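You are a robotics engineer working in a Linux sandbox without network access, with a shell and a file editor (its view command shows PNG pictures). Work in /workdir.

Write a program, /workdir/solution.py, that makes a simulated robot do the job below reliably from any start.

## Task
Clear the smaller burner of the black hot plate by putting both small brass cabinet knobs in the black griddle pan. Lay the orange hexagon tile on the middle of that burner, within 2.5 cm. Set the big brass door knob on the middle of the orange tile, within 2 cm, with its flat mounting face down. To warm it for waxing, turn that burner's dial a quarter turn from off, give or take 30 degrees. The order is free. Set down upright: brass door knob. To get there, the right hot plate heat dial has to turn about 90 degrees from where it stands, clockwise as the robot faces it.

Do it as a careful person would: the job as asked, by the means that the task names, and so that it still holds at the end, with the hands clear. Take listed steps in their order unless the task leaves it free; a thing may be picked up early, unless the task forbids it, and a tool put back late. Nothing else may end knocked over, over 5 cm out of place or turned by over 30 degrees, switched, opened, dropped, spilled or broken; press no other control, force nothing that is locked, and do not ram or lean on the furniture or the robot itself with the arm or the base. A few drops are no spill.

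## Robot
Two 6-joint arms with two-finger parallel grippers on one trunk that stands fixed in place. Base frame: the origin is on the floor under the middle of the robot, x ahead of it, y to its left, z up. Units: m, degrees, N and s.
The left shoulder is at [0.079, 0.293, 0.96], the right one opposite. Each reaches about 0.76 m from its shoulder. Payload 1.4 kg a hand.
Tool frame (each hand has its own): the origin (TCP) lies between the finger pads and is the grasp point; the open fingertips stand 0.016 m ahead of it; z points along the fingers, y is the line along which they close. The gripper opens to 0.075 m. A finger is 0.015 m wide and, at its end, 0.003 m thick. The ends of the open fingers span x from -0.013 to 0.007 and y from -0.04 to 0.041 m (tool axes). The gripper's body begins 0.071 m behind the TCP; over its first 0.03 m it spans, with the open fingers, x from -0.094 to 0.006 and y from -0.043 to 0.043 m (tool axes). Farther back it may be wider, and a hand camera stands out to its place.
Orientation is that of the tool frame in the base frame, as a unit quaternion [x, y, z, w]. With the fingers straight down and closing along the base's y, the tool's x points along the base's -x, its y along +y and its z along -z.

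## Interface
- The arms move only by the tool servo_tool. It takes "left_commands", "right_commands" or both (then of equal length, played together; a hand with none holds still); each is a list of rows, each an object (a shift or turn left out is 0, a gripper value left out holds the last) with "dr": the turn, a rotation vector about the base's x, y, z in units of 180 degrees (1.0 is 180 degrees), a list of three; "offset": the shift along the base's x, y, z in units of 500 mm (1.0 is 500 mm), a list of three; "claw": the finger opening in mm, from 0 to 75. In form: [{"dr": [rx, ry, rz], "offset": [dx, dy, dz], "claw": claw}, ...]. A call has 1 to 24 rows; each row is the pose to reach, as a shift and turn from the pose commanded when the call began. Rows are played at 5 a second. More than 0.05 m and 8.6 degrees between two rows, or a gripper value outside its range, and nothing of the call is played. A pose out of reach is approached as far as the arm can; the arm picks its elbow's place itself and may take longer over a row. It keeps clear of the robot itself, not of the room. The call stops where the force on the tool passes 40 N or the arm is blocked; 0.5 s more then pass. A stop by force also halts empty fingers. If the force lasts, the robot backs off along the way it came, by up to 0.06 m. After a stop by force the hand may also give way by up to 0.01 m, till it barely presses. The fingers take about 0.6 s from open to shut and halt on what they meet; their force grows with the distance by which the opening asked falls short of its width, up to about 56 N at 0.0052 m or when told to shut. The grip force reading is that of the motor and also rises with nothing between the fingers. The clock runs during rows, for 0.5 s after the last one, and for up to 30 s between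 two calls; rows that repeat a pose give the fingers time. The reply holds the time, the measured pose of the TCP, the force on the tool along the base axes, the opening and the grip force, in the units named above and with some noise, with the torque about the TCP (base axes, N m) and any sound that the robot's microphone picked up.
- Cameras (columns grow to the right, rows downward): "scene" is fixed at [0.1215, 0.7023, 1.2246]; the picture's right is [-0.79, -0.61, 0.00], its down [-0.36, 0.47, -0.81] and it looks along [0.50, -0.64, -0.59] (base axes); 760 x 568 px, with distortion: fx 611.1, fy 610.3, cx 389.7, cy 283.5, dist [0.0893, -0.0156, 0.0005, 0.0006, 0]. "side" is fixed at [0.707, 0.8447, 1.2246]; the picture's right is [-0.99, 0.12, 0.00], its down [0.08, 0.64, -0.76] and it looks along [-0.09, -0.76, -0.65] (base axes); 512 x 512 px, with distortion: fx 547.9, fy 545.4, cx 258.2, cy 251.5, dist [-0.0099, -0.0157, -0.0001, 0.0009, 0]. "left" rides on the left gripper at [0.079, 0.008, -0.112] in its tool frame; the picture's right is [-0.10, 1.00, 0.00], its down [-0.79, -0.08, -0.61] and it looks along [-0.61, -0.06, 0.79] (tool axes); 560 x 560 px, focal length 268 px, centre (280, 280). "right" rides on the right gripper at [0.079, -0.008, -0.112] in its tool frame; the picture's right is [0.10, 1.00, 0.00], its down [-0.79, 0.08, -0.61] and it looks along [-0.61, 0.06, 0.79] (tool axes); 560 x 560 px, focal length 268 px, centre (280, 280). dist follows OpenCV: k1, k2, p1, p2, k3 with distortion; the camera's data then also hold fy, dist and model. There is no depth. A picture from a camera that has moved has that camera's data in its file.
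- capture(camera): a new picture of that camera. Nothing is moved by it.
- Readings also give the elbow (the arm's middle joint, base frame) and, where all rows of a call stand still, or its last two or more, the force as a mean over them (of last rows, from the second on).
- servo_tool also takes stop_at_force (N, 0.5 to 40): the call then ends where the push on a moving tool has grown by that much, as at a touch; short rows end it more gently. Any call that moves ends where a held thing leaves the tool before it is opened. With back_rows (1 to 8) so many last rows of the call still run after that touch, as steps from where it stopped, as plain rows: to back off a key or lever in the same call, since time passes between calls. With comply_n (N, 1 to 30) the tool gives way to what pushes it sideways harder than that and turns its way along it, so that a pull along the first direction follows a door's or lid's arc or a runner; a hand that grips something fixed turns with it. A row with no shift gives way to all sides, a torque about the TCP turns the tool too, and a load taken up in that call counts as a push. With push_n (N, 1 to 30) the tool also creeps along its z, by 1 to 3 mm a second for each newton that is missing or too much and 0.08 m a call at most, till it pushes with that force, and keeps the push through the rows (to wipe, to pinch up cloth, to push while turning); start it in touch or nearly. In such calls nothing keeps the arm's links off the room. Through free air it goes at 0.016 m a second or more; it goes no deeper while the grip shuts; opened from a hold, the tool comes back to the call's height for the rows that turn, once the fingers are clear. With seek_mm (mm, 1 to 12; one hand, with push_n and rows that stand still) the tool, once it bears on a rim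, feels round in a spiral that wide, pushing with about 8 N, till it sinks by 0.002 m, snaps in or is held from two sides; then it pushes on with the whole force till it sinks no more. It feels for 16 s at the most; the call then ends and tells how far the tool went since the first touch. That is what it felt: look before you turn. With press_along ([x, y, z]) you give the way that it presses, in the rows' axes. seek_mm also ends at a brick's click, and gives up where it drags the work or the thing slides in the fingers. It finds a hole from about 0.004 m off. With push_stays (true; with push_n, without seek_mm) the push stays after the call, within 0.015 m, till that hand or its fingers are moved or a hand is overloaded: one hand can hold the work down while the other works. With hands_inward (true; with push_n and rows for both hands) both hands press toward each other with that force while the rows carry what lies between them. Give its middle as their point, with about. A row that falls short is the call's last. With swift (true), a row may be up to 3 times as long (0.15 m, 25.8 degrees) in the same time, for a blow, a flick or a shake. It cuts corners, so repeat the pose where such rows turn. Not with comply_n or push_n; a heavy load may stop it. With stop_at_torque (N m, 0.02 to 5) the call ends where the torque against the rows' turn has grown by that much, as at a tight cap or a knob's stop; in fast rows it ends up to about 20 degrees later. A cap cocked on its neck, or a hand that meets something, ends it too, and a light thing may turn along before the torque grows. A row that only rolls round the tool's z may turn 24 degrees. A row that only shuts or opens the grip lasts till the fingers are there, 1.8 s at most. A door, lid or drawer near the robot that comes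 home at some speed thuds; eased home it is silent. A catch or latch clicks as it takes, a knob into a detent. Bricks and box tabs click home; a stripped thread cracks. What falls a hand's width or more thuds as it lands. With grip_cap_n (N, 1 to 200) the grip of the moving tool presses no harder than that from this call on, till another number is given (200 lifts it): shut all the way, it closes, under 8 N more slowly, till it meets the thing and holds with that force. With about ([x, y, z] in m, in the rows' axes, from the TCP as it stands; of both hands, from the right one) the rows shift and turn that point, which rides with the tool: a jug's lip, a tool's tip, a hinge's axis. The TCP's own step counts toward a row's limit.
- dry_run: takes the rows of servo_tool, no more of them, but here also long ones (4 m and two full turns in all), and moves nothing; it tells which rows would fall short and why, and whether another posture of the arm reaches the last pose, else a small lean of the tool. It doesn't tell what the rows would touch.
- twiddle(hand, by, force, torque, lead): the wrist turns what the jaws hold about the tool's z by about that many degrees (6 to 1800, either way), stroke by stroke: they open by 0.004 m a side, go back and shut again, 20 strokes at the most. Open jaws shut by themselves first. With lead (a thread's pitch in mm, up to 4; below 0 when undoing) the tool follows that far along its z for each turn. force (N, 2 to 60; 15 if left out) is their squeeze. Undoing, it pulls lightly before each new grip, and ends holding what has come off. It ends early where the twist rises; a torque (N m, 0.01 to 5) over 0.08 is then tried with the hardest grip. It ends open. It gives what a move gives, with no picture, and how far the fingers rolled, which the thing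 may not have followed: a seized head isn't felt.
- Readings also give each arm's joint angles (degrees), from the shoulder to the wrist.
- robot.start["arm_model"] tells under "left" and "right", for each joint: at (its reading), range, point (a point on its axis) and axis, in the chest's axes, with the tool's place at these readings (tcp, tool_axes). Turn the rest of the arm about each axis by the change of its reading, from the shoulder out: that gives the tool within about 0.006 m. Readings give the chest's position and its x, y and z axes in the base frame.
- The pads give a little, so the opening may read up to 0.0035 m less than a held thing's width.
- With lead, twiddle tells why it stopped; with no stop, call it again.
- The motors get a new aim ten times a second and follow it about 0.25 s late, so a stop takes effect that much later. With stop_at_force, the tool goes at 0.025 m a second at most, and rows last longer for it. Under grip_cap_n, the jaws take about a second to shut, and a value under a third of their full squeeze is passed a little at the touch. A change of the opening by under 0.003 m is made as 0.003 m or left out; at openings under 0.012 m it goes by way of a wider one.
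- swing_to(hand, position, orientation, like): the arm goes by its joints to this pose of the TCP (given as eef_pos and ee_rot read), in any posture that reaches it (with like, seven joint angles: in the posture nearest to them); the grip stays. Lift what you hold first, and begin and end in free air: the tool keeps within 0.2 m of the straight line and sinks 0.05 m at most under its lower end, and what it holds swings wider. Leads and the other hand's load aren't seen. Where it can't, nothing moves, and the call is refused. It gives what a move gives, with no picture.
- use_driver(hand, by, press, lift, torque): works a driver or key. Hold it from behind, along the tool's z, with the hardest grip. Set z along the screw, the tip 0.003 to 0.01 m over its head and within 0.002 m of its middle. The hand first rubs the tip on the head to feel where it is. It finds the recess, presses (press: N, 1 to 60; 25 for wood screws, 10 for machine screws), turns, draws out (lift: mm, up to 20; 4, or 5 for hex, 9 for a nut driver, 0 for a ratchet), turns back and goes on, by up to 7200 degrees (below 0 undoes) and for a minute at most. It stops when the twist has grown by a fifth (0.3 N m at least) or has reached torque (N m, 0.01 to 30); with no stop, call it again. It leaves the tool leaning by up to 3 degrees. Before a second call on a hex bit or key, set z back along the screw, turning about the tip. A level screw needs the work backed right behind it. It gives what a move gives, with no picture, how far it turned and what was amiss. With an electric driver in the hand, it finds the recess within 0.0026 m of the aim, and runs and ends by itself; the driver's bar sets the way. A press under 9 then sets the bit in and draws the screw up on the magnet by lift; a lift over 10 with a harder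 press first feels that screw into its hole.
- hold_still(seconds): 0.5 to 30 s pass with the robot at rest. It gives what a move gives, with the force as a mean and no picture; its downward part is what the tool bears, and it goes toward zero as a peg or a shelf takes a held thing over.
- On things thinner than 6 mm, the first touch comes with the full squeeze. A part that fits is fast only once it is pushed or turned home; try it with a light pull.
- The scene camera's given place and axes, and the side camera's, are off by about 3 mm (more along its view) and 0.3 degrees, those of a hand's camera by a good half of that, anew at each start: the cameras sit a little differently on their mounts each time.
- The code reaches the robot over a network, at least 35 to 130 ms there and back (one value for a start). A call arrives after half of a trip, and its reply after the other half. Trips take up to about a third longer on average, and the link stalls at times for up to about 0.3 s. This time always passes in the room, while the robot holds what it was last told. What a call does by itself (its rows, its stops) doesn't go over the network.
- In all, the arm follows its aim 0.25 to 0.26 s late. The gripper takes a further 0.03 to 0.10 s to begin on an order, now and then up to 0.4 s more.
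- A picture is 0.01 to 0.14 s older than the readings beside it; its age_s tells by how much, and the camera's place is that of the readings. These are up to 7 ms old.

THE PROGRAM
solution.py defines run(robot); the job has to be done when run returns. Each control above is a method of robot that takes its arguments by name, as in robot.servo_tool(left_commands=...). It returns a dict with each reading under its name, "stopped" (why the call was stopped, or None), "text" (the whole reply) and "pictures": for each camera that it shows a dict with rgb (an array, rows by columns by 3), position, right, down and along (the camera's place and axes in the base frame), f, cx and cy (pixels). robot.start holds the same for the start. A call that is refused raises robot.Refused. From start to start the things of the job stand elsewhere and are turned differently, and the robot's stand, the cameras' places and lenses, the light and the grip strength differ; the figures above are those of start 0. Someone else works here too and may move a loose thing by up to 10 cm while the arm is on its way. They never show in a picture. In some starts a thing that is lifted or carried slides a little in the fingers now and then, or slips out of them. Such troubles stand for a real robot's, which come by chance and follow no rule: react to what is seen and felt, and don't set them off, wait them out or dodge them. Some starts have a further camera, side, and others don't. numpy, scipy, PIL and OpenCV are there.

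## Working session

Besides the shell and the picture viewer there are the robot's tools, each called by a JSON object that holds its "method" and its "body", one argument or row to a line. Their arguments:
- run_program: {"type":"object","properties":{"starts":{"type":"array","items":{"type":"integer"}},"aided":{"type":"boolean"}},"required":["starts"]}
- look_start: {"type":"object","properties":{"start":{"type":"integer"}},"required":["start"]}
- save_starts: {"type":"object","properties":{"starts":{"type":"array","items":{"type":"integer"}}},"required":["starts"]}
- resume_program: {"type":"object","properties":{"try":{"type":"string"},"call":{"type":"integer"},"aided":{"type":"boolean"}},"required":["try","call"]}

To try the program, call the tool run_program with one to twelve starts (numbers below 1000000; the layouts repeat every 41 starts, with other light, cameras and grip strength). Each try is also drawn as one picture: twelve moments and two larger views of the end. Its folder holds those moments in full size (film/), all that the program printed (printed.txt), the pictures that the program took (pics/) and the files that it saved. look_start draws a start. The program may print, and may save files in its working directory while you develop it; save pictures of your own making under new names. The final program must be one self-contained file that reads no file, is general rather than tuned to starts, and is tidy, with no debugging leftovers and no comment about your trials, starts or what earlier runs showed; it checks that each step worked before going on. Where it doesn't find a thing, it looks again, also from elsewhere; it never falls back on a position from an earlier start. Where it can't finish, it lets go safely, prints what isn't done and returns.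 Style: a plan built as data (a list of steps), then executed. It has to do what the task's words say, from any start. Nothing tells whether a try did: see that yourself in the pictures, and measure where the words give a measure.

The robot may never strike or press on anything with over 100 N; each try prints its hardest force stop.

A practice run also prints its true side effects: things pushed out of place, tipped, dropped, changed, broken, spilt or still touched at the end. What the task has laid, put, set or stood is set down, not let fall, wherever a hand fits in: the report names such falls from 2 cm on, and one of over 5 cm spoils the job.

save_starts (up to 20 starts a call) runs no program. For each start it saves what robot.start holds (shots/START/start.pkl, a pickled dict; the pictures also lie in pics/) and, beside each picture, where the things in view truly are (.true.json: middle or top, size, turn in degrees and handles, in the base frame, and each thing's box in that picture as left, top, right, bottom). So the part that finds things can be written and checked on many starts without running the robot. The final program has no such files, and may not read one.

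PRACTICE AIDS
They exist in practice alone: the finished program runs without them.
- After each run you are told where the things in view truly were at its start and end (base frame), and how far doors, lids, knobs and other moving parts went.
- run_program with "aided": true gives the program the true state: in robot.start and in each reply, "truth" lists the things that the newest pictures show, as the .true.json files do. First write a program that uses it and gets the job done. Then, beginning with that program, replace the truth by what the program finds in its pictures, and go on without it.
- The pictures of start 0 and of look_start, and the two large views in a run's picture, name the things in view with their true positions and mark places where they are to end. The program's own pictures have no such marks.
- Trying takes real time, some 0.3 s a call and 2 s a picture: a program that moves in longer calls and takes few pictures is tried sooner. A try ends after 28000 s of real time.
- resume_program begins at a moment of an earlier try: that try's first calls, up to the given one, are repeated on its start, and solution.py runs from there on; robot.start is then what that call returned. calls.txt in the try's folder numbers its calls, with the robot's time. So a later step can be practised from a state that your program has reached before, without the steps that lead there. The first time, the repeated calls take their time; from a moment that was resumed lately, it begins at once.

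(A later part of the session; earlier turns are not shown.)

{"method": "run_program", "body": {
  "starts": [0,3,12,28],
  "aided": true
}}

```text
start 0: the program ran to its end; ended at 258 s after 139 calls; force stops 0; side effects: none; picture: runs/017_start0/film.png
truly, at the start (base frame, m): cabinet knob middle [0.59, 0.03, 0.527], turned 180.0 degrees; griddle pan middle [0.686, 0.217, 0.537], turned -30.0 degrees; cabinet knob middle [0.65, 0.05, 0.527], turned 180.0 degrees; hexagon floor tile middle [0.5, -0.22, 0.493], turned 180.0 degrees; right plate top [0.64, 0.015, 0.515], turned -90.0 degrees; brass door knob middle [0.619, -0.248, 0.472], turned 51.0 degrees; right hot plate heat dial middle [0.499, 0.015, 0.479], turned to 210.0 degrees (shut 210.0, open 0.0); soda cup middle [0.53, -0.475, 0.815], turned 180.0 degrees; finish nail box middle [0.5, -0.22, 0.465], turned 180.0 degrees; left hot plate heat dial middle [0.499, 0.265, 0.479], turned to 210.0 degrees (shut 210.0, open 0.0); hot plate middle [0.635, 0.14, 0.477], turned -90.0 degrees
truly, at the end (base frame, m): cabinet knob middle [0.623, 0.217, 0.532], turned -163.0 degrees; griddle pan middle [0.686, 0.217, 0.537], turned -30.0 degrees; cabinet knob middle [0.595, 0.253, 0.532], turned -162.0 degrees; hexagon floor tile middle [0.643, 0.018, 0.518], turned -120.0 degrees; right plate top [0.64, 0.015, 0.515], turned -90.0 degrees; brass door knob middle [0.645, 0.02, 0.554], turned 57.0 degrees; right hot plate heat dial middle [0.498, 0.015, 0.479], turned to 118.8 degrees (shut 210.0, open 0.0); soda cup middle [0.53, -0.475, 0.815], turned 180.0 degrees
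truly, parts that move: right hot plate heat dial turns from 210 (shut) to 0 (open) degrees: 210 at the start, 118.8 to 210 on the way, 118.8 at the end; left hot plate heat dial turns from 210 (shut) to 0 (open) degrees: 210 at the start, 210 to 210 on the way, 210 at the end; microwave door turns from 0 (shut) to 100 (open) degrees: 0 at the start, 0 to 0 on the way, 0 at the end
e ['right', 'scene', 'side'] tile e[ 0.8 -0.7  0.5] door e[-2.2  1.7  0. ] firs e[-0.1  1.3 -0. ] seco e[ 0.1  1.  -0. ]
Next: the door knob upright on the tile's middle
   [84] travel right c0.8 h20 p28 i0 err [3.1 0.1 3.6]
   [85] aim door knob e[-2.4  1.5 -0. ] shift [ 1.  -4.3 -1.7] off [-1.   0.8 -0.9  0.3 -0.6  3.3]
   [87] aim door knob e[-2.4  1.5 -0. ] shift [ 2.4 -5.5 -1.1] off [-1.   0.7 -1.   0.2 -0.5  3.4]
   [88] settle [ 0.7 -0.1 -0.1] sag [ 0.  -0.1 -0.1  0.2  0.2 -0. ]
   [89] grip (0,) 0.0588 err [-0.3  0.7 -0.4] F [-4.9, -0.8, 6.5]
   [90] took door knob [ 7.  -0.   9.4] w 0.0588 err [-2.7  0.3 -1.9]
   [91] travel right c0.0 h28 p28 i0 err [0.5 0.2 0.6]
      [92] TRUE brass door knob [0.641, 0.017, 0.578] 58.0 1
   [92] weak update 0.18
   [92] held [ 7.  -0.   9.4] -> [6.6 0.  7.6] turn [ 0. -2. -0.] before e[5.4 1.5 5.1] after e[4.2 0.8 6.2] w 0.0588
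   [94] settle [-1.  -0.4 -0.9] sag [-0.  -0.1  0.3 -0.6  0.1 -0. ]
   [96] grip (0.075,) 0.0745 err [3.9 2.  7.1] F [0.5, 0.2, 2.5]
      [99] TRUE brass door knob [0.645, 0.02, 0.554] 57.0 0
   [99] weak update 0.23
   [101] observe ['right', 'scene', 'side'] tile e[-0.3 -0.9  0.5] door e[ 2.2 -0.3 -0. ] firs e[ 1.2  1.1 -0. ] seco e[ 0.4  1.4 -0. ]
Next: the dial a quarter turn from off
   [103] travel right c0.1 h-10 p90 i12 err [ 1.5 -0.5  0.7]
   [105] travel left c4.3 h4 p26 i103 err [-2.5  0.9 -4.8]
   [108] dial [ 0.1 69.7] 0.0
   [110] settle [0.1 0.6 0.4] sag [ 0.1  0.1 -0.1  0.1  0.   0.3]
   [112] grip (0,) 0.0315 err [-1.8 -0.9 -1.7] F [-1.1, 0.0, 1.9]
   [114] grip (0.05,) 0.0503 err [-1.4 -0.9 -2.3] F [-2.3, 1.7, 4.3]
   [116] dial [45.5 85.3] 46.4
   [120] observe ['left', 'scene', 'side'] tile e[-0.5 -1.2  0.5] door e[0.9 0.3 0. ] firs e[-0.7  1.2 -0. ] seco e[-0.6  0.9 -0. ]
Next: the dial a quarter turn from off
   [121] travel left c0.3 h4 p26 i102 err [-0.3  0.5 -0.7]
   [124] dial [46.8 89.5] 46.4
   [125] settle [-0.2  0.2  0.3] sag [ 0.1 -0.1 -0.1  0.1  0.1  0.2]
   [127] grip (0,) 0.0333 err [-1.1  2.7 -2.5] F [-2.7, -0.4, 2.8]
   [129] grip (0.05,) 0.0503 err [-1.2  1.6 -2.7] F [0.9, 0.2, -0.7]
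   [131] dial [92.2 85.6] 91.2
   [135] observe ['left', 'scene', 'side'] tile e[ 0.5 -1.2  0.6] door e[0.5 1.3 0.1] firs e[-0.6  0.7 -0. ] seco e[-0.4  1.  -0. ]
   [137] travel left c0.9 h-10 p90 i7 err [ 2.  -0.4  2.2]
   [139] observe ['scene', 'side'] tile e[ 0.5 -1.2  0.6] door e[ 1.  -0.2  0.1] firs e[-0.6  0.7 -0. ] seco e[-0.4  1.  -0. ]
The job is done.
cpu 37

start 3: the program ran to its end; ended at 149 s after 107 calls; force stops 0; side effects: none; picture: runs/017_start3/film.png
truly, at the start (base frame, m): cabinet knob middle [0.59, 0.13, 0.527], turned 180.0 degrees; griddle pan middle [0.686, 0.317, 0.537], turned -30.0 degrees; cabinet knob middle [0.65, 0.15, 0.527], turned 180.0 degrees; hexagon floor tile middle [0.5, -0.12, 0.493], turned 180.0 degrees; right plate top [0.64, 0.115, 0.515], turned -90.0 degrees; brass door knob middle [0.599, -0.178, 0.472], turned -8.0 degrees; right hot plate heat dial middle [0.499, 0.115, 0.479], turned to 210.0 degrees (shut 210.0, open 0.0); soda cup middle [0.53, -0.375, 0.815], turned 180.0 degrees; left hot plate heat dial middle [0.499, 0.365, 0.479], turned to 210.0 degrees (shut 210.0, open 0.0); hot plate middle [0.635, 0.24, 0.477], turned -90.0 degrees; finish nail box middle [0.5, -0.12, 0.465], turned 180.0 degrees; takeout box middle [0.7, -0.41, 0.77], turned -90.0 degrees; microwave door middle [0.448, -0.514, 0.591], turned to 0.0 degrees (shut 0.0, open 100.0)
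truly, at the end (base frame, m): cabinet knob middle [0.622, 0.318, 0.532], turned -156.0 degrees; griddle pan middle [0.686, 0.317, 0.537], turned -30.0 degrees; cabinet knob middle [0.587, 0.355, 0.532], turned -156.0 degrees; hexagon floor tile middle [0.5, -0.12, 0.493], turned 180.0 degrees; right plate top [0.64, 0.115, 0.515], turned -90.0 degrees; brass door knob middle [0.599, -0.178, 0.472], turned -8.0 degrees; right hot plate heat dial middle [0.499, 0.115, 0.479], turned to 210.0 degrees (shut 210.0, open 0.0); soda cup middle [0.53, -0.375, 0.815], turned 180.0 degrees; microwave door middle [0.448, -0.514, 0.591], turned to 0.0 degrees (shut 0.0, open 100.0); takeout box middle [0.57, -0.59, 0.76], turned -90.0 degrees
truly, parts that move: right hot plate heat dial turns from 210 (shut) to 0 (open) degrees: 210 at the start, 210 to 210 on the way, 210 at the end; left hot plate heat dial turns from 210 (shut) to 0 (open) degrees: 210 at the start, 210 to 210 on the way, 210 at the end; microwave door turns from 0 (shut) to 100 (open) degrees: 0 at the start, 0 to 0 on the way, 0 at the end
5,) 0.075 err [-0.5 -1.3 -0.4] F [-5.7, -2.4, 3.1]
   [71] weak update 0.03
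   [73] observe ['right', 'scene', 'side'] tile e[ 8.8 26.4  1.1] door e[1.1 3.  0. ] firs e[ 0.5  1.3 -0. ] seco e[-0.2  0.7 -0. ]
Next: the tile drawn over an edge
   [74] travel right c0.0 h0 p65 i48 err [-7.  -4.1 -7. ]
   [75] weak update 0.03
Trouble: the tile is no longer where it was
   [76] grip (0.075,) 0.075 err [-2.7 -1.  -1.8] F [1.4, 0.3, -1.7]
   [77] weak update 0.03
   [79] observe ['right', 'scene', 'side'] tile e[ 7.7 18.4  1. ] door e[0.5 2.5 0. ] firs e[ 0.4  1.2 -0. ] seco e[-0.2  0.7 -0. ]
Next: the tile drawn over an edge
   [80] travel right c0.0 h0 p70 i56 err [4.7 1.3 4.3]
   [81] weak update 0.02
Trouble: the tile is no longer where it was
   [82] grip (0.075,) 0.075 err [-0.1  0.4  0.2] F [-2.8, -0.2, 2.2]
   [83] weak update 0.01
   [85] observe ['right', 'scene', 'side'] tile e[11.7 33.9  1. ] door e[0.5 2.5 0. ] firs e[ 0.4  1.2 -0. ] seco e[ 0.3  0.7 -0. ]
Next: the tile drawn over an edge
   [86] travel right c0.0 h0 p65 i48 err [-7.5 -2.1 -7.2]
   [87] weak update 0.03
Trouble: the tile is no longer where it was
   [88] grip (0.075,) 0.075 err [-2.   0.7 -1.9] F [2.1, -0.3, -4.0]
   [89] weak update 0.03
   [91] observe ['right', 'scene', 'side'] tile e[12.7 24.9  1. ] door e[1.  1.9 0. ] firs e[ 0.4  1.2 -0. ] seco e[ 0.3  1.2 -0. ]
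Next: the tile drawn over an edge
   [92] travel right c0.0 h0 p65 i48 err [2.4 1.2 1.8]
   [93] weak update 0.03
Trouble: the tile is no longer where it was
   [94] grip (0.075,) 0.075 err [ 1.9 -0.   1.3] F [3.3, 1.2, -2.4]
   [95] weak update 0.03
   [97] observe ['right', 'scene', 'side'] tile e[ 9.7 16.4  1. ] door e[0.5 1.9 0. ] firs e[ 0.4  1.2 -0. ] seco e[ 0.3  1.2 -0. ]
Next: the tile drawn over an edge
   [98] travel right c0.0 h0 p70 i56 err [2.4 1.5 2.2]
   [99] weak update 0.02
Trouble: the tile is no longer where it was
   [100] grip (0.075,) 0.075 err [1.4 0.9 1.9] F [-2.2, -0.2, 1.6]
   [101] weak update 0.02
   [103] observe ['right', 'scene', 'side'] tile e[13.7 24.9  1. ] door e[0.5 2.5 0. ] firs e[ 0.4  1.3 -0. ] seco e[ 0.3  1.2 -0. ]
   [105] travel right c0.1 h-10 p90 i12 err [-0.6  0.6  2.4]
   [107] observe ['scene', 'side'] tile e[-0.8  0.4  1. ] door e[-0.5  0.5  0. ] firs e[ 0.4  1.3 -0. ] seco e[ 0.3  1.2 -0. ]
Not done: the tile drawn over an edge; the tile on the burner; the tile on the burner's middle; the door knob upright on the tile's middle; the dial a quarter turn from off
cpu 33

start 12: the program ran to its end; ended at 165 s after 108 calls; force stops 0; side effects: none; picture: runs/017_start12/film.png
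truly, at the start (base frame, m): cabinet knob middle [0.54, 0.18, 0.527], turned -180.0 degrees; griddle pan middle [0.636, 0.367, 0.537], turned -30.0 degrees; cabinet knob middle [0.6, 0.2, 0.527], turned -180.0 degrees; hexagon floor tile middle [0.45, -0.07, 0.493], turned 180.0 degrees; right plate top [0.59, 0.165, 0.515], turned -90.0 degrees; brass door knob middle [0.565, -0.063, 0.472], turned 58.0 degrees; right hot plate heat dial middle [0.449, 0.165, 0.479], turned to 210.0 degrees (shut 210.0, open 0.0); soda cup middle [0.48, -0.325, 0.815], turned 180.0 degrees; finish nail box middle [0.45, -0.07, 0.465], turned 180.0 degrees; left hot plate heat dial middle [0.449, 0.415, 0.479], turned to 210.0 degrees (shut 210.0, open 0.0); hot plate middle [0.585, 0.29, 0.477], turned -90.0 degrees; takeout box middle [0.65, -0.36, 0.77], turned -90.0 degrees; microwave door middle [0.398, -0.464, 0.591], turned to 0.0 degrees (shut 0.0, open 100.0)
truly, at the end (base frame, m): cabinet knob middle [0.571, 0.369, 0.532], turned -156.0 degrees; griddle pan middle [0.636, 0.367, 0.537], turned -30.0 degrees; cabinet knob middle [0.537, 0.399, 0.532], turned -153.0 degrees; hexagon floor tile middle [0.425, -0.072, 0.493], turned -173.0 degrees; right plate top [0.59, 0.165, 0.515], turned -90.0 degrees; brass door knob middle [0.565, -0.063, 0.472], turned 58.0 degrees; right hot plate heat dial middle [0.449, 0.165, 0.479], turned to 210.0 degrees (shut 210.0, open 0.0); finish nail box middle [0.45, -0.07, 0.465], turned 180.0 degrees; soda cup middle [0.48, -0.325, 0.815], turned 180.0 degrees; hot plate middle [0.585, 0.29, 0.477], turned -90.0 degrees
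truly, parts that move: right hot plate heat dial turns from 210 (shut) to 0 (open) degrees: 210 at the start, 210 to 210 on the way, 210 at the end; left hot plate heat dial turns from 210 (shut) to 0 (open) degrees: 210 at the start, 210 to 210 on the way, 210 at the end; microwave door turns from 0 (shut) to 100 (open) degrees: 0 at the start, 0 to 0 on the way, 0 at the end
oor e[-0.8 -0.7  0. ] firs e[ 1.   0.4 -0. ] seco e[ 0.5 -0.4 -0. ]
Next: the tile on the burner
   [72] travel right c0.6 h0 p18 i168 err [ 3.1  0.5 31.3]
   [73] weak update 0.24
   [73] aim tile e[2.3 1.  2.1] shift [-3.1  4.3 -0.8] off [-1.  -0.1 -0.6  0.6 -1.  -4. ]
Trouble: the right hand did not get to its place
Trouble while letting go: a move of the right arm was refused: row 1 steps farther than a row can; nothing moved
   [77] observe ['right', 'scene', 'side'] tile e[-0.4  1.6  2.3] door e[-0.8  1.2  0. ] firs e[ 0.9  0.4 -0. ] seco e[ 0.8 -0.5 -0. ]
Next: the tile on the burner
   [78] travel right c0.0 h0 p18 i168 err [ 4.2 -7.7 27.2]
   [79] aim tile e[-0.1  1.5  2.4] shift [-0.9  2.8  0.8] off [-1.1 -0.2 -0.3  0.4 -1.3 -4.5]
Trouble: the right hand did not get to its place
Trouble while letting go: a move of the right arm was refused: row 1 steps farther than a row can; nothing moved
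   [83] observe ['right', 'scene', 'side'] tile e[0.1 1.  2.5] door e[-0.8  1.3  0. ] firs e[ 1.   0.4 -0. ] seco e[ 0.4  0.  -0. ]
Next: the tile on the burner
   [84] travel right c0.0 h0 p18 i168 err [ 4.  -7.7 26.8]
   [85] aim tile e[0.2 1.  2.6] shift [-1.2  2.7  0.4] off [-1.1 -0.2 -0.1  0.2 -1.4 -4.6]
Trouble: the right hand did not get to its place
   [87] grip (0.075,) 0.0751 err [ 55.2 107.4 172. ] F [0.5, -0.8, -2.1]
   [90] observe ['right', 'scene', 'side'] tile e[0.  0.8 2.8] door e[-0.9  0.2  0. ] firs e[ 1.2  0.4 -0. ] seco e[ 0.5 -0.  -0. ]
Next: the tile on the burner
   [91] travel right c0.0 h0 p18 i168 err [ 39.2 111.9 107.8]
Trouble: the tile is no longer where it was
   [93] grip (0.075,) 0.0751 err [ 39.9  98.  104.9] F [-0.5, 2.1, -0.2]
   [96] observe ['right', 'scene', 'side'] tile e[0.2 0.5 2.9] door e[ 0.3 -0.4  0. ] firs e[ 0.6  0.3 -0. ] seco e[ 0.5 -0.2 -0. ]
Next: the tile on the burner
   [97] travel right c0.0 h0 p18 i168 err [ 39.2  97.8 104.9]
Trouble: the tile is no longer where it was
   [99] grip (0.075,) 0.0751 err [ 43.1  91.1 103.9] F [0.2, 0.6, -0.5]
   [102] observe ['right', 'scene', 'side'] tile e[0.3 0.2 3.2] door e[-0.1 -0.7  0. ] firs e[ 0.6  0.5 -0. ] seco e[ 0.4  0.  -0. ]
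   [104] travel right c0.1 h-10 p90 i12 err [ 148.6  333.8 -265.2]
   [106] observe ['scene', 'side'] tile e[0.3 0.2 3.2] door e[-1.1  0.3  0. ] firs e[ 0.6  0.  -0. ] seco e[ 0.4  0.  -0. ]
Not done: the tile on the burner; the tile on the burner's middle; the door knob upright on the tile's middle; the dial a quarter turn from off
cpu 36

start 28: the program ran to its end; ended at 71 s after 42 calls; force stops 0; side effects: none; picture: runs/017_start28/film.png
truly, at the start (base frame, m): cabinet knob middle [0.438, -0.396, 0.527], turned 135.0 degrees; griddle pan middle [0.638, -0.331, 0.537], turned -75.0 degrees; cabinet knob middle [0.495, -0.424, 0.527], turned 135.0 degrees; hexagon floor tile middle [0.198, -0.509, 0.493], turned 135.0 degrees; right plate top [0.463, -0.442, 0.515], turned -135.0 degrees; brass door knob middle [0.252, -0.655, 0.472], turned 119.0 degrees; right hot plate heat dial middle [0.363, -0.342, 0.479], turned to 210.0 degrees (shut 210.0, open 0.0); hot plate middle [0.548, -0.35, 0.477], turned -135.0 degrees; finish nail box middle [0.198, -0.509, 0.465], turned 135.0 degrees; left hot plate heat dial middle [0.54, -0.165, 0.479], turned to 210.0 degrees (shut 210.0, open 0.0)
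truly, at the end (base frame, m): cabinet knob middle [0.438, -0.396, 0.527], turned 135.0 degrees; griddle pan middle [0.638, -0.331, 0.537], turned -75.0 degrees; cabinet knob middle [0.495, -0.424, 0.527], turned 135.0 degrees; hexagon floor tile middle [0.198, -0.509, 0.493], turned 135.0 degrees; right plate top [0.463, -0.442, 0.515], turned -135.0 degrees; brass door knob middle [0.252, -0.655, 0.472], turned 119.0 degrees; right hot plate heat dial middle [0.363, -0.342, 0.479], turned to 210.0 degrees (shut 210.0, open 0.0); finish nail box middle [0.198, -0.509, 0.465], turned 135.0 degrees; hot plate middle [0.548, -0.35, 0.477], turned -135.0 degrees; soda cup middle [0.039, -0.711, 0.815], turned 135.0 degrees; left hot plate heat dial middle [0.54, -0.165, 0.479], turned to 210.0 degrees (shut 210.0, open 0.0)
truly, parts that move: right hot plate heat dial turns from 210 (shut) to 0 (open) degrees: 210 at the start, 210 to 210 on the way, 210 at the end; left hot plate heat dial turns from 210 (shut) to 0 (open) degrees: 210 at the start, 210 to 210 on the way, 210 at the end
 a row can; nothing moved
   [13] observe ['right', 'scene', 'side'] tile e[ 0.2 -3.1  0.9] door e[ 0.1 -2.9  0. ] firs e[ 0.7 -1.9  0.5] seco e[ 0.6 -0.3  0.5]
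Next: one cabinet knob in the pan
Trouble: a move of the right arm was refused: row 1 steps farther than a row can; nothing moved
Trouble while letting go: a move of the right arm was refused: row 1 steps farther than a row can; nothing moved
   [16] observe ['right', 'scene', 'side'] tile e[ 0.2 -3.3  1.2] door e[ 0.  -3.1  0. ] firs e[ 0.7 -1.4  0.5] seco e[ 0.3 -0.2  0.5]
Next: one cabinet knob in the pan
Trouble: a move of the right arm was refused: row 1 steps farther than a row can; nothing moved
Trouble while letting go: a move of the right arm was refused: row 1 steps farther than a row can; nothing moved
   [19] observe ['right', 'scene', 'side'] tile e[ 0.1 -3.4  1.5] door e[-0.  -3.2  0. ] firs e[ 0.6 -1.5  0.5] seco e[ 0.2 -0.3  0.5]
Next: one cabinet knob in the pan
Trouble: a move of the right arm was refused: row 1 steps farther than a row can; nothing moved
Trouble while letting go: a move of the right arm was refused: row 1 steps farther than a row can; nothing moved
   [22] observe ['right', 'scene', 'side'] tile e[-0.3 -3.8  1.7] door e[-0.1 -3.3  0. ] firs e[ 0.6 -1.6  0.5] seco e[ 0.2 -0.3  0.5]
Next: one cabinet knob in the pan
Trouble: a move of the right arm was refused: row 1 steps farther than a row can; nothing moved
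Trouble while letting go: a move of the right arm was refused: row 1 steps farther than a row can; nothing moved
   [25] observe ['right', 'scene', 'side'] tile e[-0.3 -3.8  1.9] door e[-0.1 -3.3  0. ] firs e[ 0.6 -1.6  0.5] seco e[ 0.2 -0.3  0.5]
Next: one cabinet knob in the pan
Trouble: a move of the right arm was refused: row 1 steps farther than a row can; nothing moved
Trouble while letting go: a move of the right arm was refused: row 1 steps farther than a row can; nothing moved
   [28] observe ['right', 'scene', 'side'] tile e[-0.3 -3.8  2. ] door e[-0.1 -3.3  0. ] firs e[ 0.6 -1.6  0.5] seco e[ 0.2 -0.3  0.5]
Trouble: a move of the right arm was refused: row 1 steps farther than a row can; nothing moved
Trouble while letting go: a move of the right arm was refused: row 1 steps farther than a row can; nothing moved
Not done: one cabinet knob in the pan; both cabinet knobs in the pan; the tile drawn over an edge; the tile on the burner; the tile on the burner's middle; the door knob upright on the tile's middle; the dial a quarter turn from off
cpu 51
```

```bash
cd /workdir && ls && ls dev && ls runs | tail -20 && wc -l dev/p*.py dev/wrap.py && cat dev/mk.sh
```

```text
dev
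pics
runs
shots
solution.py
start0
an2.py
an3.py
an4.py
ba.py
c1.png
c2.png
c3.png
c4.png
cal10.pkl
cal2.pkl
crops.py
dim.pkl
e1.py
e2.py
e3.py
e4.py
e5.py
e6.py
e7.py
ef.py
eh.py
kin0.py
ld.py
lib0.py
m0.png
m1.png
m2.png
mk.sh
mont.py
o1.txt
o2.txt
ov.py
p1.py
p2.py
p3.py
p4.py
p5.py
p6.py
p7.py
p8.py
p9.py
reach.py
t1.py
t10.py
t11.py
t12.py
t13.py
t14.py
t15.py
t2.py
t3.py
t4.py
t5.py
t6.py
t7.py
t8.py
t9.py
top.py
tw.py
util.py
wrap.py
zoom.py
004_start0
005_start10
005_start2
006_start10
007_start10
008_start10
009_start10
010_start10
011_start10
012_start10
013_start10
014_start10
015_start0
015_start10
016_start0
017_start0
017_start12
017_start28
017_start3
  109 dev/p1.py
  177 dev/p2.py
   59 dev/p3.py
  143 dev/p4.py
  185 dev/p5.py
  146 dev/p6.py
  278 dev/p7.py
  189 dev/p8.py
  252 dev/p9.py
   59 dev/wrap.py
 1597 total
#!/bin/bash
cd /workdir/dev; cat p[1-9].py > ../solution.py; [ "$1" = clean ] || cat wrap.py >> ../solution.py; python -m pyflakes ../solution.py 2>/dev/null; python -c "import ast;ast.parse(open('/workdir/solution.py').read())"; wc -l ../solution.py
```

```bash
cd /workdir/dev && cat p1.py p2.py p3.py p4.py
```

```text
"""Clear the small burner, lay the tile on it, stand the door knob on the tile and turn the burner's dial.

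Lengths are in metres and angles in degrees. Positions are in the robot's base frame unless said otherwise.
"""
from dataclasses import dataclass

import cv2
import numpy as np
from scipy.spatial.transform import Rotation

X, Y, Z = np.eye(3)


class Trouble(Exception):
    """A step did not go as planned."""


# ---------------------------------------------------------------- geometry and arm kinematics

SIDES = {"left": 1, "right": -1}
UPPER_ARM, FOREARM, WRIST_LINK, WRIST_KINK = 0.264, 0.2522, 0.074, 13.76
WRIST_TO_TCP = np.array([0.044, 0.0, 0.1663])
JOINT_LOW = np.array([-100.0, -85.0, 7.0, -86.0, -86.0, -116.0])
JOINT_HIGH = np.array([100.0, 116.5, 135.0, 86.0, 86.0, 116.0])


def turn(axis, degrees):
    """Rotation matrices about axis 0, 1 or 2, one for each angle."""
    angle = np.radians(degrees)
    matrix = np.zeros(np.shape(angle) + (3, 3))
    i, j = (axis + 1) % 3, (axis + 2) % 3
    matrix[..., axis, axis] = 1
    matrix[..., i, i] = matrix[..., j, j] = np.cos(angle)
    matrix[..., j, i] = np.sin(angle)
    matrix[..., i, j] = -np.sin(angle)
    return matrix


def spin(vector):
    """The rotation matrix of a rotation vector in degrees."""
    return Rotation.from_rotvec(vector, degrees=True).as_matrix()


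def spin_between(start, end):
    """The rotation vector in degrees that turns the axes start into the axes end."""
    return Rotation.from_matrix(end @ np.swapaxes(start, -1, -2)).as_rotvec(degrees=True)


def attitude(heading, pitch, roll=0.0):
    """Tool axes for fingers that point along heading, pitch below level; at roll 0 they close level."""
    return turn(2, heading) @ turn(1, 90 + np.asarray(pitch)) @ turn(2, roll)


def level(heading):
    return turn(2, heading)[..., 0]


def heading_of(vector):
    return np.degrees(np.arctan2(vector[..., 1], vector[..., 0]))


def flat_distance(a, b):
    return np.linalg.norm((np.asarray(a) - b)[..., :2], axis=-1)


def arm_base(side):
    return np.array([0.06, 0.3 * SIDES[side], 0.96])


def skeleton(side, joints):
    """Shoulder, elbow, first wrist joint, second wrist joint and the tool's axes."""
    swivel, lift, bend, nod, wag, roll = np.moveaxis(np.asarray(joints, float), -1, 0)
    plane = turn(2, swivel)
    hand = plane @ turn(1, lift + bend + WRIST_KINK + nod)
    shoulder = arm_base(side) + 0.02 * plane[..., 0]
    elbow = shoulder + UPPER_ARM * (plane @ turn(1, lift))[..., 2]
    wrist = elbow + FOREARM * (plane @ turn(1, lift + bend))[..., 2]
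    return shoulder, elbow, wrist, wrist + WRIST_LINK * hand[..., 2], hand @ turn(0, wag) @ turn(2, roll)


def forward(side, joints):
    """The TCP and the tool's axes at these joint angles."""
    *_, wrist, axes = skeleton(side, joints)
    return wrist + axes @ WRIST_TO_TCP, axes


def inverse(side, tcp, axes, offset):
    """The joint angles that come nearest to tool poses, and how much farther the arm could reach (below 0: too far).

    The joints' ranges are shifted by the offset.
    """
    wrist = tcp - axes @ WRIST_TO_TCP - arm_base(side)
    swivel = heading_of(wrist)
    rest = turn(2, -swivel) @ axes
    slope = np.arctan2(rest[..., 0, 2], rest[..., 2, 2]) % (2 * np.pi)
    wag = -np.arcsin(np.clip(rest[..., 1, 2], -1, 1))
    roll = np.arctan2(rest[..., 1, 0], rest[..., 1, 1])
    out = np.hypot(wrist[..., 0], wrist[..., 1]) - 0.02 - WRIST_LINK * np.sin(slope)
    up = wrist[..., 2] - WRIST_LINK * np.cos(slope)
    span, aim = np.hypot(out, up), np.arctan2(out, up) % (2 * np.pi)
    lowest, straightest = np.radians([JOINT_HIGH[1] + offset[1], JOINT_LOW[2] + offset[2]])
    bend = np.arccos(np.clip((span ** 2 - UPPER_ARM ** 2 - FOREARM ** 2) / (2 * UPPER_ARM * FOREARM), -1, np.cos(straightest)))
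    lift = aim - np.arctan2(FOREARM * np.sin(bend), UPPER_ARM + FOREARM * np.cos(bend))
    beyond_elbow = out - UPPER_ARM * np.sin(lowest), up - UPPER_ARM * np.cos(lowest)
    bend = np.where(lift > lowest, np.arctan2(*beyond_elbow) % (2 * np.pi) - lowest, bend)
    lift = np.minimum(lift, lowest)
    nod = slope - lift - bend - np.radians(WRIST_KINK)
    spare = np.where(aim > lowest, FOREARM - np.hypot(*beyond_elbow), UPPER_ARM + FOREARM - span)
    return np.stack([swivel, *np.degrees([lift, bend, nod, wag, roll])], -1), spare


# ---------------------------------------------------------------- pictures

NEAR, FAR, ALL_ROUND = 1, -1, 0
DARK, BRIGHT, EITHER = 1, -1, 0


class View:
    """A picture without lens distortion, its camera's place (eye) and axes (right, down, along as columns)."""

    def __init__(self, picture):
        self.focal = np.array([picture["f"], picture.get("fy", picture["f"])])
        self.middle = np.array([picture["cx"], picture["cy"]]) - 0.5
        lens = np.array([[self.focal[0], 0, self.middle[0]], [0, self.focal[1], self.middle[1]], [0, 0, 1]])
        dist = np.array(picture.get("dist", np.zeros(5)), float)
        rgb = np.ascontiguousarray(picture["rgb"][..., :3], np.uint8)
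        self.size = np.array(rgb.shape[1::-1])
        inside = cv2.undistort(np.full(rgb.shape[:2], 255, np.uint8), lens, dist) // 250
        self.free = cv2.erode(inside, np.ones((7, 7), np.uint8), borderValue=0)
        self.eye = np.array(picture["position"], float)
        self.axes = Rotation.from_matrix(np.transpose([picture["right"], picture["down"], picture["along"]])).as_matrix()
        rgb = cv2.GaussianBlur(cv2.undistort(rgb, lens, dist).astype(np.float32), (0, 0), 0.6)
        self.tone = np.sqrt(rgb.mean(-1) + 4)
        self.colours = self.colour_maps(rgb); self.rgb = rgb
        self.plain = (1 - sum(self.colours.values())) * (rgb.max(-1) < 240)

    @staticmethod
    def colour_maps(rgb):
        """How surely each pixel is brass or orange, once the light's colour cast is taken out."""
        high = rgb.max(-1)
        grey = (high < 245) & (high - rgb.min(-1) < 0.33 * high)
        white = rgb[grey & (high >= np.percentile(high[grey], 75))].mean(0)
        red, green, blue = np.moveaxis(rgb / white, -1, 0)
        warm = np.clip(((red - blue) / (red + 0.08) - 0.16) / 0.24, 0, 1)
        yellow = np.clip(((green - blue) / np.maximum(red - blue, 0.01) - 0.42) / 0.14, 0, 1)
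        return {"brass": warm * yellow * (green < 1.05 * red), "orange": warm * (1 - yellow) * (green > 0.3 * red)}

    def pixels(self, points, eye=None, axes=None):
        """Where points show; those behind the camera land far outside the picture."""
        local = (points - (self.eye if eye is None else eye)) @ (self.axes if axes is None else axes)
        depth = local[..., 2:]
        return np.where(depth > 0.01, local[..., :2] / np.maximum(depth, 0.01) * self.focal + self.middle, -1e4)

    def rays(self, pixels):
        flat = (pixels - self.middle) / self.focal
        return np.concatenate([flat, np.ones_like(flat[..., :1])], -1) @ self.axes.T

    def at_height(self, pixel, height):
        ray = self.rays(pixel)
        return self.eye + ray * (height - self.eye[2]) / min(ray[2], -1e-3)

    def sample(self, image, pixels):
        """The image at these pixels; beyond the picture its border, which is never free."""
        column, row = np.moveaxis(np.clip(np.rint(pixels), 0, self.size - 1).astype(int), -1, 0)
        return image[row, column]

    def cover(self, points):
        """Leave out what the convex hull of these points hides."""
        pixels = self.pixels(points)
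        pixels = pixels[np.abs(pixels).max(-1) < 9e3]
        if len(pixels) > 2:
            cv2.fillConvexPoly(self.free, cv2.convexHull(pixels.astype(np.int32)), 0)

    def edge_field(self, blur):
        """For each pixel the way toward the brighter side, and the edge's way without that sign (angle doubled)."""
        grey = cv2.GaussianBlur(self.tone, (0, 0), 1.0)
        slope = (cv2.Sobel(grey, -1, 1, 0) + 1j * cv2.Sobel(grey, -1, 0, 1)) / 8
        way = slope / (np.abs(slope) + 1e-6)
        crest = cv2.Canny(np.int16(slope.real * 1000), np.int16(slope.imag * 1000), 60, 120, L2gradient=True) > 0
        strength = np.minimum(np.abs(slope), 0.5) * crest * self.free
        parts = np.stack([way * strength, way ** 2 * strength], -1).astype(np.complex64)
        return cv2.GaussianBlur(parts.view(np.float32), (0, 0), blur).view(np.complex64)

    def nearest_edges(self, marks, reach):
        """How far the best edge lies outside each traced mark, in pixels, and how much it counts."""
        steps = np.arange(-reach - 1, reach + 1.01, 0.5)
        pixels, outward, contrast = marks[:, None, :2], marks[:, None, 2:4], marks[:, 4:]
        profile = 0
        for shift in (-2, 0, 2):
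            places = (pixels + steps[:, None] * outward + shift * outward[..., ::-1] * [-1, 1]).astype(np.float32)
            profile = profile + cv2.remap(self.tone, places, None, cv2.INTER_LINEAR, borderMode=cv2.BORDER_REPLICATE) / 3
        rise = profile[:, 2:] - profile[:, :-2]
        rise = np.where(contrast == EITHER, np.abs(rise), rise * contrast)
        before, here, after = rise[:, :-2], rise[:, 1:-1], rise[:, 2:]
        merit = here * (here >= before) * (here >= after) * np.exp(-0.5 * (steps[2:-2] / reach) ** 2)
        best = np.arange(len(marks)), merit.argmax(1)
        fine = 0.25 * (before[best] - after[best]) / np.minimum(before[best] - 2 * here[best] + after[best], -1e-6)
        found = merit[best] > 0
        return steps[2:-2][best[1]] + fine * found, np.clip((here[best] - 0.12) / 0.4, 0, 1) * found


def grid(*axes):
    return np.stack(np.meshgrid(*axes, indexing="ij"), -1).reshape(-1, len(axes))


def circle(radius, height=0.0, count=16):
    return radius * level(np.arange(count) * 360 / count) + height * Z


def rectangle(front, back, right, left, height=0.0):
    return np.array([(front, right, height), (back, right, height), (back, left, height), (front, left, height)])


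def placed(points, poses):
    """Points of a thing's own frame, for poses given as x, y, z and heading."""
    poses = np.asarray(poses, float)
    return points @ np.swapaxes(turn(2, poses[..., 3]), -1, -2) + poses[..., None, :3]


def outline(corners, shows=ALL_ROUND, inside=EITHER, spacing=0.01, closed=True):
    """Marks along a level polygon that runs anticlockwise.

    Each holds a point, one just ahead of it, on which side of the thing it shows and how the inside looks.
    """
    corners = np.asarray(corners, float)
    marks = []
    for start, end in list(zip(corners, np.roll(corners, -1, 0)))[:None if closed else -1]:
        length = np.linalg.norm(end - start)
        count = max(int(length / spacing), 1)
        for part in (np.arange(count) + 0.5) / count:
            point = start + part * (end - start)
            marks.append([*point, *(point + 0.0005 * (end - start) / length), shows, inside])
    return np.array(marks)


def trace(marks, poses, view, eye=None, axes=None):
    """For each pose and mark: its pixel (far outside if it does not show), the way outward and the inside's look."""
    points, ahead = placed(marks[:, :3], poses), placed(marks[:, 3:6], poses)
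    way, sight = ahead - points, (view.eye if eye is None else eye) - points
    shown = (way[..., 1] * sight[..., 0] - way[..., 0] * sight[..., 1]) * marks[:, 6] >= 0
    pixels = view.pixels(points, eye, axes)
    outward = (view.pixels(ahead, eye, axes) - pixels)[..., ::-1] * [-1, 1]
    outward /= np.linalg.norm(outward, axis=-1, keepdims=True) + 1e-9
    return np.dstack([np.where(shown[..., None], pixels, -1e4), outward, np.broadcast_to(marks[:, 7], shown.shape)])


def edge_scores(views, draw, trials, blur):
    """For each trial, how well the marks that draw(view, trials) traces lie on edges."""
    scores = np.zeros(len(trials))
    for view in views:
        ways = view.edge_field(blur)
        for batch in np.array_split(np.arange(len(trials)), len(trials) // 1000 + 1):
            marks = draw(view, trials[batch])
            back = marks[..., 2] - 1j * marks[..., 3]
            seen = view.sample(ways, marks[..., :2])
            match = np.where(marks[..., 4] == EITHER, seen[..., 1] * back ** 2, seen[..., 0] * back * marks[..., 4])
            scores[batch] += match.real.sum(-1)
    return scores


def fit_edges(views, draw, prior, spread, guess, reaches=(6, 4, 2.5, 2), noise=1.5):
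    """Fit values, with a prior and its covariance, so that the traced marks lie on edges.

    Returns the values, their covariance, how many marks found an edge and how many were in sight.
    """
    values = np.array(guess, float)
    firmness = np.linalg.inv(spread)
    nudges = np.sqrt(np.diag(spread)) / 100
    for reach in reaches:
        slopes, misses, weights = [np.zeros((0, len(values)))], [np.zeros(0)], [np.zeros(0)]
        for view in views:
            marks = draw(view, values + np.r_[[0 * nudges], np.diag(nudges)])
            marks = marks[:, view.sample(view.free, marks[..., :2]).all(0)]
            if marks.size:
                miss, weight = view.nearest_edges(marks[0], reach)
                slopes.append(((marks[1:, :, :2] - marks[0, :, :2]) * marks[0, :, 2:4]).sum(-1).T / nudges)
                misses.append(miss)
                weights.append(weight)
        slopes, misses, weights = np.concatenate(slopes), np.concatenate(misses), np.concatenate(weights)
        change = np.zeros(len(values))
        for width in np.maximum(reach / np.array([1, 2, 3, 3]), 1):
            trust = weights / (1 + ((misses - slopes @ change) / width) ** 2) ** 2
            covariance = np.linalg.inv(slopes.T * trust @ slopes / noise ** 2 + firmness)
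            change = covariance @ (slopes.T @ (trust * misses) / noise ** 2 + firmness @ (prior - values))
        values = values + change
    return values, covariance, trust.sum(), len(trust)


# ---------------------------------------------------------------- clearance

def hand_balls(opening):
    """Balls (x, y, z, radius; tool axes) that cover the hand; each radius includes the room it should keep."""
    body = [(0.086, 0.0, -0.122, 0.021), (0.02, 0.0, -0.12, 0.01), (0.05, 0.0, -0.12, 0.01)]
    body += [(-0.044, 0.0, z, 0.036) for z in (-0.11, -0.15, -0.185)]
    body += [(x, y, z, 0.005) for x in (0.006, -0.044, -0.094) for y in (-0.043, 0, 0.043) for z in (-0.071, -0.09)]
    finger = np.array([(x, y, 0.016 - back, 0.04 * back) for back in (0.0, 0.012, 0.025, 0.04, 0.058, 0.076)
                       for x in (0.006, -0.008 - back / 2, -0.008 - back) for y in (0, 0.003 + 0.28 * back)])
    finger[:, 1] += opening / 2
    return np.r_[body, finger, finger * [1, -1, 1, 1]]


@dataclass
class Solid:
    """An upright box (two half sizes), cylinder (one) or tube (with a hollow) that the arms keep clear of."""
    centre: np.ndarray
    half: tuple
    top: float
    heading: float = 0.0
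    hollow: float = 0.0

    def rim_distance(self, points):
        """The level distance of points from the outline, below 0 inside."""
        local = (points - self.centre) @ turn(2, self.heading)[:, :2]
        if len(self.half) == 2:
            over = np.abs(local) - self.half
            return np.linalg.norm(np.maximum(over, 0), axis=-1) + np.minimum(over.max(-1), 0)
        radius = np.linalg.norm(local, axis=-1)
        return np.maximum(radius - self.half[0], self.hollow - radius) if self.hollow else radius - self.half[0]

    def distance(self, points):
        aside, above = self.rim_distance(points), points[..., 2] - self.top
        return np.hypot(np.maximum(aside, 0), np.maximum(above, 0)) + np.minimum(np.maximum(aside, above), 0)


def clearance(side, joints, balls, solids):
    """The least room between the arm, with these balls on its tool, and the solids."""
    shoulder, elbow, wrist, knuckle, axes = skeleton(side, joints)
    tool = (knuckle + axes @ WRIST_TO_TCP)[..., None, :] + balls[:, :3] @ np.swapaxes(axes, -1, -2)
    links = [(wrist + knuckle) / 2, wrist, elbow, (shoulder + elbow) / 2]
    links += [wrist + (elbow - wrist) * part for part in (0.25, 0.5, 0.75)]
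    points = np.concatenate([tool, np.stack(links, -2)], -2)
    radii = np.r_[balls[:, 3], [0.06] * len(links)]
    return np.min([(solid.distance(points) - radii).min(-1) for solid in solids], axis=0)


def support(solids, points):
    """The height of the highest solid under points."""
    return np.max([np.where(solid.rim_distance(points) < 0, solid.top, -1) for solid in solids], axis=0)


def in_sight(points, eye, solids):
    """Which points none of the solids hides from an eye."""
    way = eye - points
    rays = points + np.arange(0.01, 0.3, 0.01)[:, None, None] / np.maximum(np.linalg.norm(way, axis=-1, keepdims=True), 0.3) * way
    return np.min([solid.distance(rays).min(0) for solid in solids], axis=0) > -0.002


# ---------------------------------------------------------------- driving an arm

FRICTION_LAG = np.array([0.2, 0.8, 0.35, 0.3, 0.22, 0.22])
STILL = np.array([0.3, 0.3, 0.3, 0.4, 0.4, 0.5])
SOFTNESS = np.array([0.8, 0.8, 0.6, 4.0, 4.0, 4.0])


class Arm:
    """One arm, driven by its true joint angles: the read ones plus the offsets that the pictures reveal."""

    def __init__(self, robot, side):
        self.robot, self.side = robot, side
        self.reply = robot.start
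        self.offset = np.zeros(6)
        self.sag = np.zeros(6)
        self.sense = np.zeros(6)
        self.load = 0.0
        self.aim = self.read_pose()
        self.target = self.read_joints()

    def reading(self, name):
        return self.reply[f"{self.side}_{name}"]

    def read_pose(self):
        return np.array(self.reading("eef_pos")), Rotation.from_quat(self.reading("ee_rot")).as_matrix()

    def read_joints(self):
        angles, mirror = self.reading("joint angles"), -SIDES[self.side]
        return np.array([mirror * angles[0], angles[1], angles[3] - WRIST_KINK, angles[4],
                         mirror * (angles[5] - 90), mirror * angles[6]])

    def opening(self):
        return self.reading("gripper_width")

    def joints(self):
        return self.read_joints() + self.offset

    def pose(self):
        """Where the TCP and the tool's axes truly are."""
        tcp, axes = self.read_pose()
        read_tcp, read_axes = forward(self.side, self.read_joints())
        true_tcp, true_axes = forward(self.side, self.joints())
        return tcp + true_tcp - read_tcp, true_axes @ read_axes.T @ axes

    def goal(self):
        """The pose that the arm was last sent to."""
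        return forward(self.side, self.target + self.offset)

    def solve(self, tcp, axes):
        return inverse(self.side, tcp, axes, self.offset)[0]

    def short_rows(self, path):
        """The same path, with further rows where a step would be too long."""
        path = np.r_[[self.target], path]
        tcp, axes = forward(self.side, path)
        lengths = np.maximum(np.linalg.norm(np.diff(tcp, axis=0), axis=1) / 0.036,
                             np.linalg.norm(spin_between(axes[:-1], axes[1:]), axis=1) / 7)
        return np.concatenate([np.linspace(start, end, int(length) + 2)[1:] for start, end, length in zip(path, path[1:], lengths)])

    def follow(self, path, claw=None, load=None, learn=True, **options):
        """Play true joint angles as rows, leading each joint by its friction, its sag and the load (N) taken on."""
        path, poses = self.short_rows(np.asarray(path) - self.offset), []
        loads = np.linspace(self.load, self.load if load is None else load, len(path) + 1)[1:]
        for target, self.load in zip(path, loads):
            self.sense = np.clip(self.sense + (target - self.target) / STILL, -1, 1)
            self.target = target
            levers = (forward(self.side, target + np.degrees(0.001) * np.eye(6))[0] - forward(self.side, target)[0])[:, 2] / 0.001
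            droop = self.sag + self.load * levers * SOFTNESS
            command = target + droop + FRICTION_LAG * self.sense
            command[2] = max(command[2], JOINT_LOW[2] - 1)
            command = np.clip(command, JOINT_LOW - 1.4, JOINT_HIGH + 1.4)
            poses.append(forward(self.side, command))
        for first in range(0, len(poses), 24):
            rows = [{"offset": ((tcp - self.aim[0]) / 0.5).tolist(), "dr": (spin_between(self.aim[1], axes) / 180).tolist()}
                    for tcp, axes in poses[first:first + 24]]
            if claw is not None:
                rows[0]["claw"] = float(claw) * 1000
            try:
                self.reply = self.robot.servo_tool(**{f"{self.side}_commands": rows}, **options)
            except self.robot.Refused as refusal:
                self.target = self.read_joints()
                raise Trouble(f"a move of the {self.side} arm was refused: {refusal}") from refusal
            self.aim = poses[first + len(rows) - 1]
            if self.reply["stopped"]:
                self.aim, self.target, self.sense = self.read_pose(), self.read_joints(), np.zeros(6)
                raise Trouble(f"the {self.side} arm was stopped: {self.reply['stopped']}")
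        if learn:
            lag = command - self.read_joints() - droop
            slack = FRICTION_LAG * (1 - np.abs(self.sense))
            surplus = lag - FRICTION_LAG * self.sense
            self.sag = self.sag + 0.5 * (surplus - np.clip(surplus, -slack, slack))

    def swing(self, *route, **options):
        """Go through these true joint angles, all joints in step."""
        path = []
        for start, end in zip([self.target + self.offset, *route], route):
            tcp, axes = forward(self.side, np.linspace(start, end, 21))
            rows = 20 * max(np.linalg.norm(np.diff(tcp, axis=0), axis=1).max() / 0.03,
                            np.linalg.norm(spin_between(axes[:-1], axes[1:]), axis=1).max() / 6.5)
            path.extend(start + eased(rows)[:, None] * (end - start))
        self.follow(path, **options)

    def straight(self, tcp, axes=None, step=0.008):
        """True joint angles along a straight line to a pose."""
        start, start_axes = self.goal()
        twist = np.zeros(3) if axes is None else spin_between(start_axes, axes)
        parts = eased(max(np.linalg.norm(tcp - start) / step, np.linalg.norm(twist) / 4))[:, None]
        return self.solve(start + parts * (tcp - start), spin(parts * twist) @ start_axes)

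    def glide(self, tcp, axes=None, step=0.008, **options):
        self.follow(self.straight(tcp, axes, step), **options)

    def settle(self, tcp, axes, tolerance=0.0015, limit=0.03, tries=4):
        """Take out what is left of the error, mostly with the light joints. Returns the last error."""
        for _ in range(tries):
            now, now_axes = self.pose()
            if np.linalg.norm(tcp - now) < tolerance:
                break
            if np.linalg.norm(tcp - now) > limit:
                raise Trouble(f"the {self.side} hand did not get to its place")
            joints = self.joints()
            base, base_axes = forward(self.side, joints)
            moved, moved_axes = forward(self.side, joints + 0.1 * np.eye(6))
            effect = np.c_[(moved - base) * 1000, spin_between(base_axes, moved_axes) * 0.6].T * 10
            error = np.r_[(tcp - now) * 1000, spin_between(now_axes, axes) * 0.6]
            effort = np.diag([0.6, 2.0, 0.6, 0.3, 0.3, 0.2])
            change = np.linalg.lstsq(np.r_[effect, effort], np.r_[error, np.zeros(6)], rcond=None)[0]
            change = np.clip(change, -2.5, 2.5)
            self.target = self.read_joints()
            self.follow(joints + [[0.5], [1.0]] * change)
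        return tcp - self.pose()[0]

    def grip(self, opening, force=200):
        self.follow([self.target + self.offset] * 4, claw=opening, learn=False, grip_cap_n=force)


def eased(rows):
    """Parts of a move, from just above 0 to 1, that slow down toward the end; none is longer than 1 / rows."""
    count = int(rows * 1.2) + 2
    speed = np.minimum(np.arange(count, 0, -1) / 3, 1) * np.minimum(np.arange(1, count + 1) / 2, 1)
    return np.cumsum(speed) / speed.sum()
```

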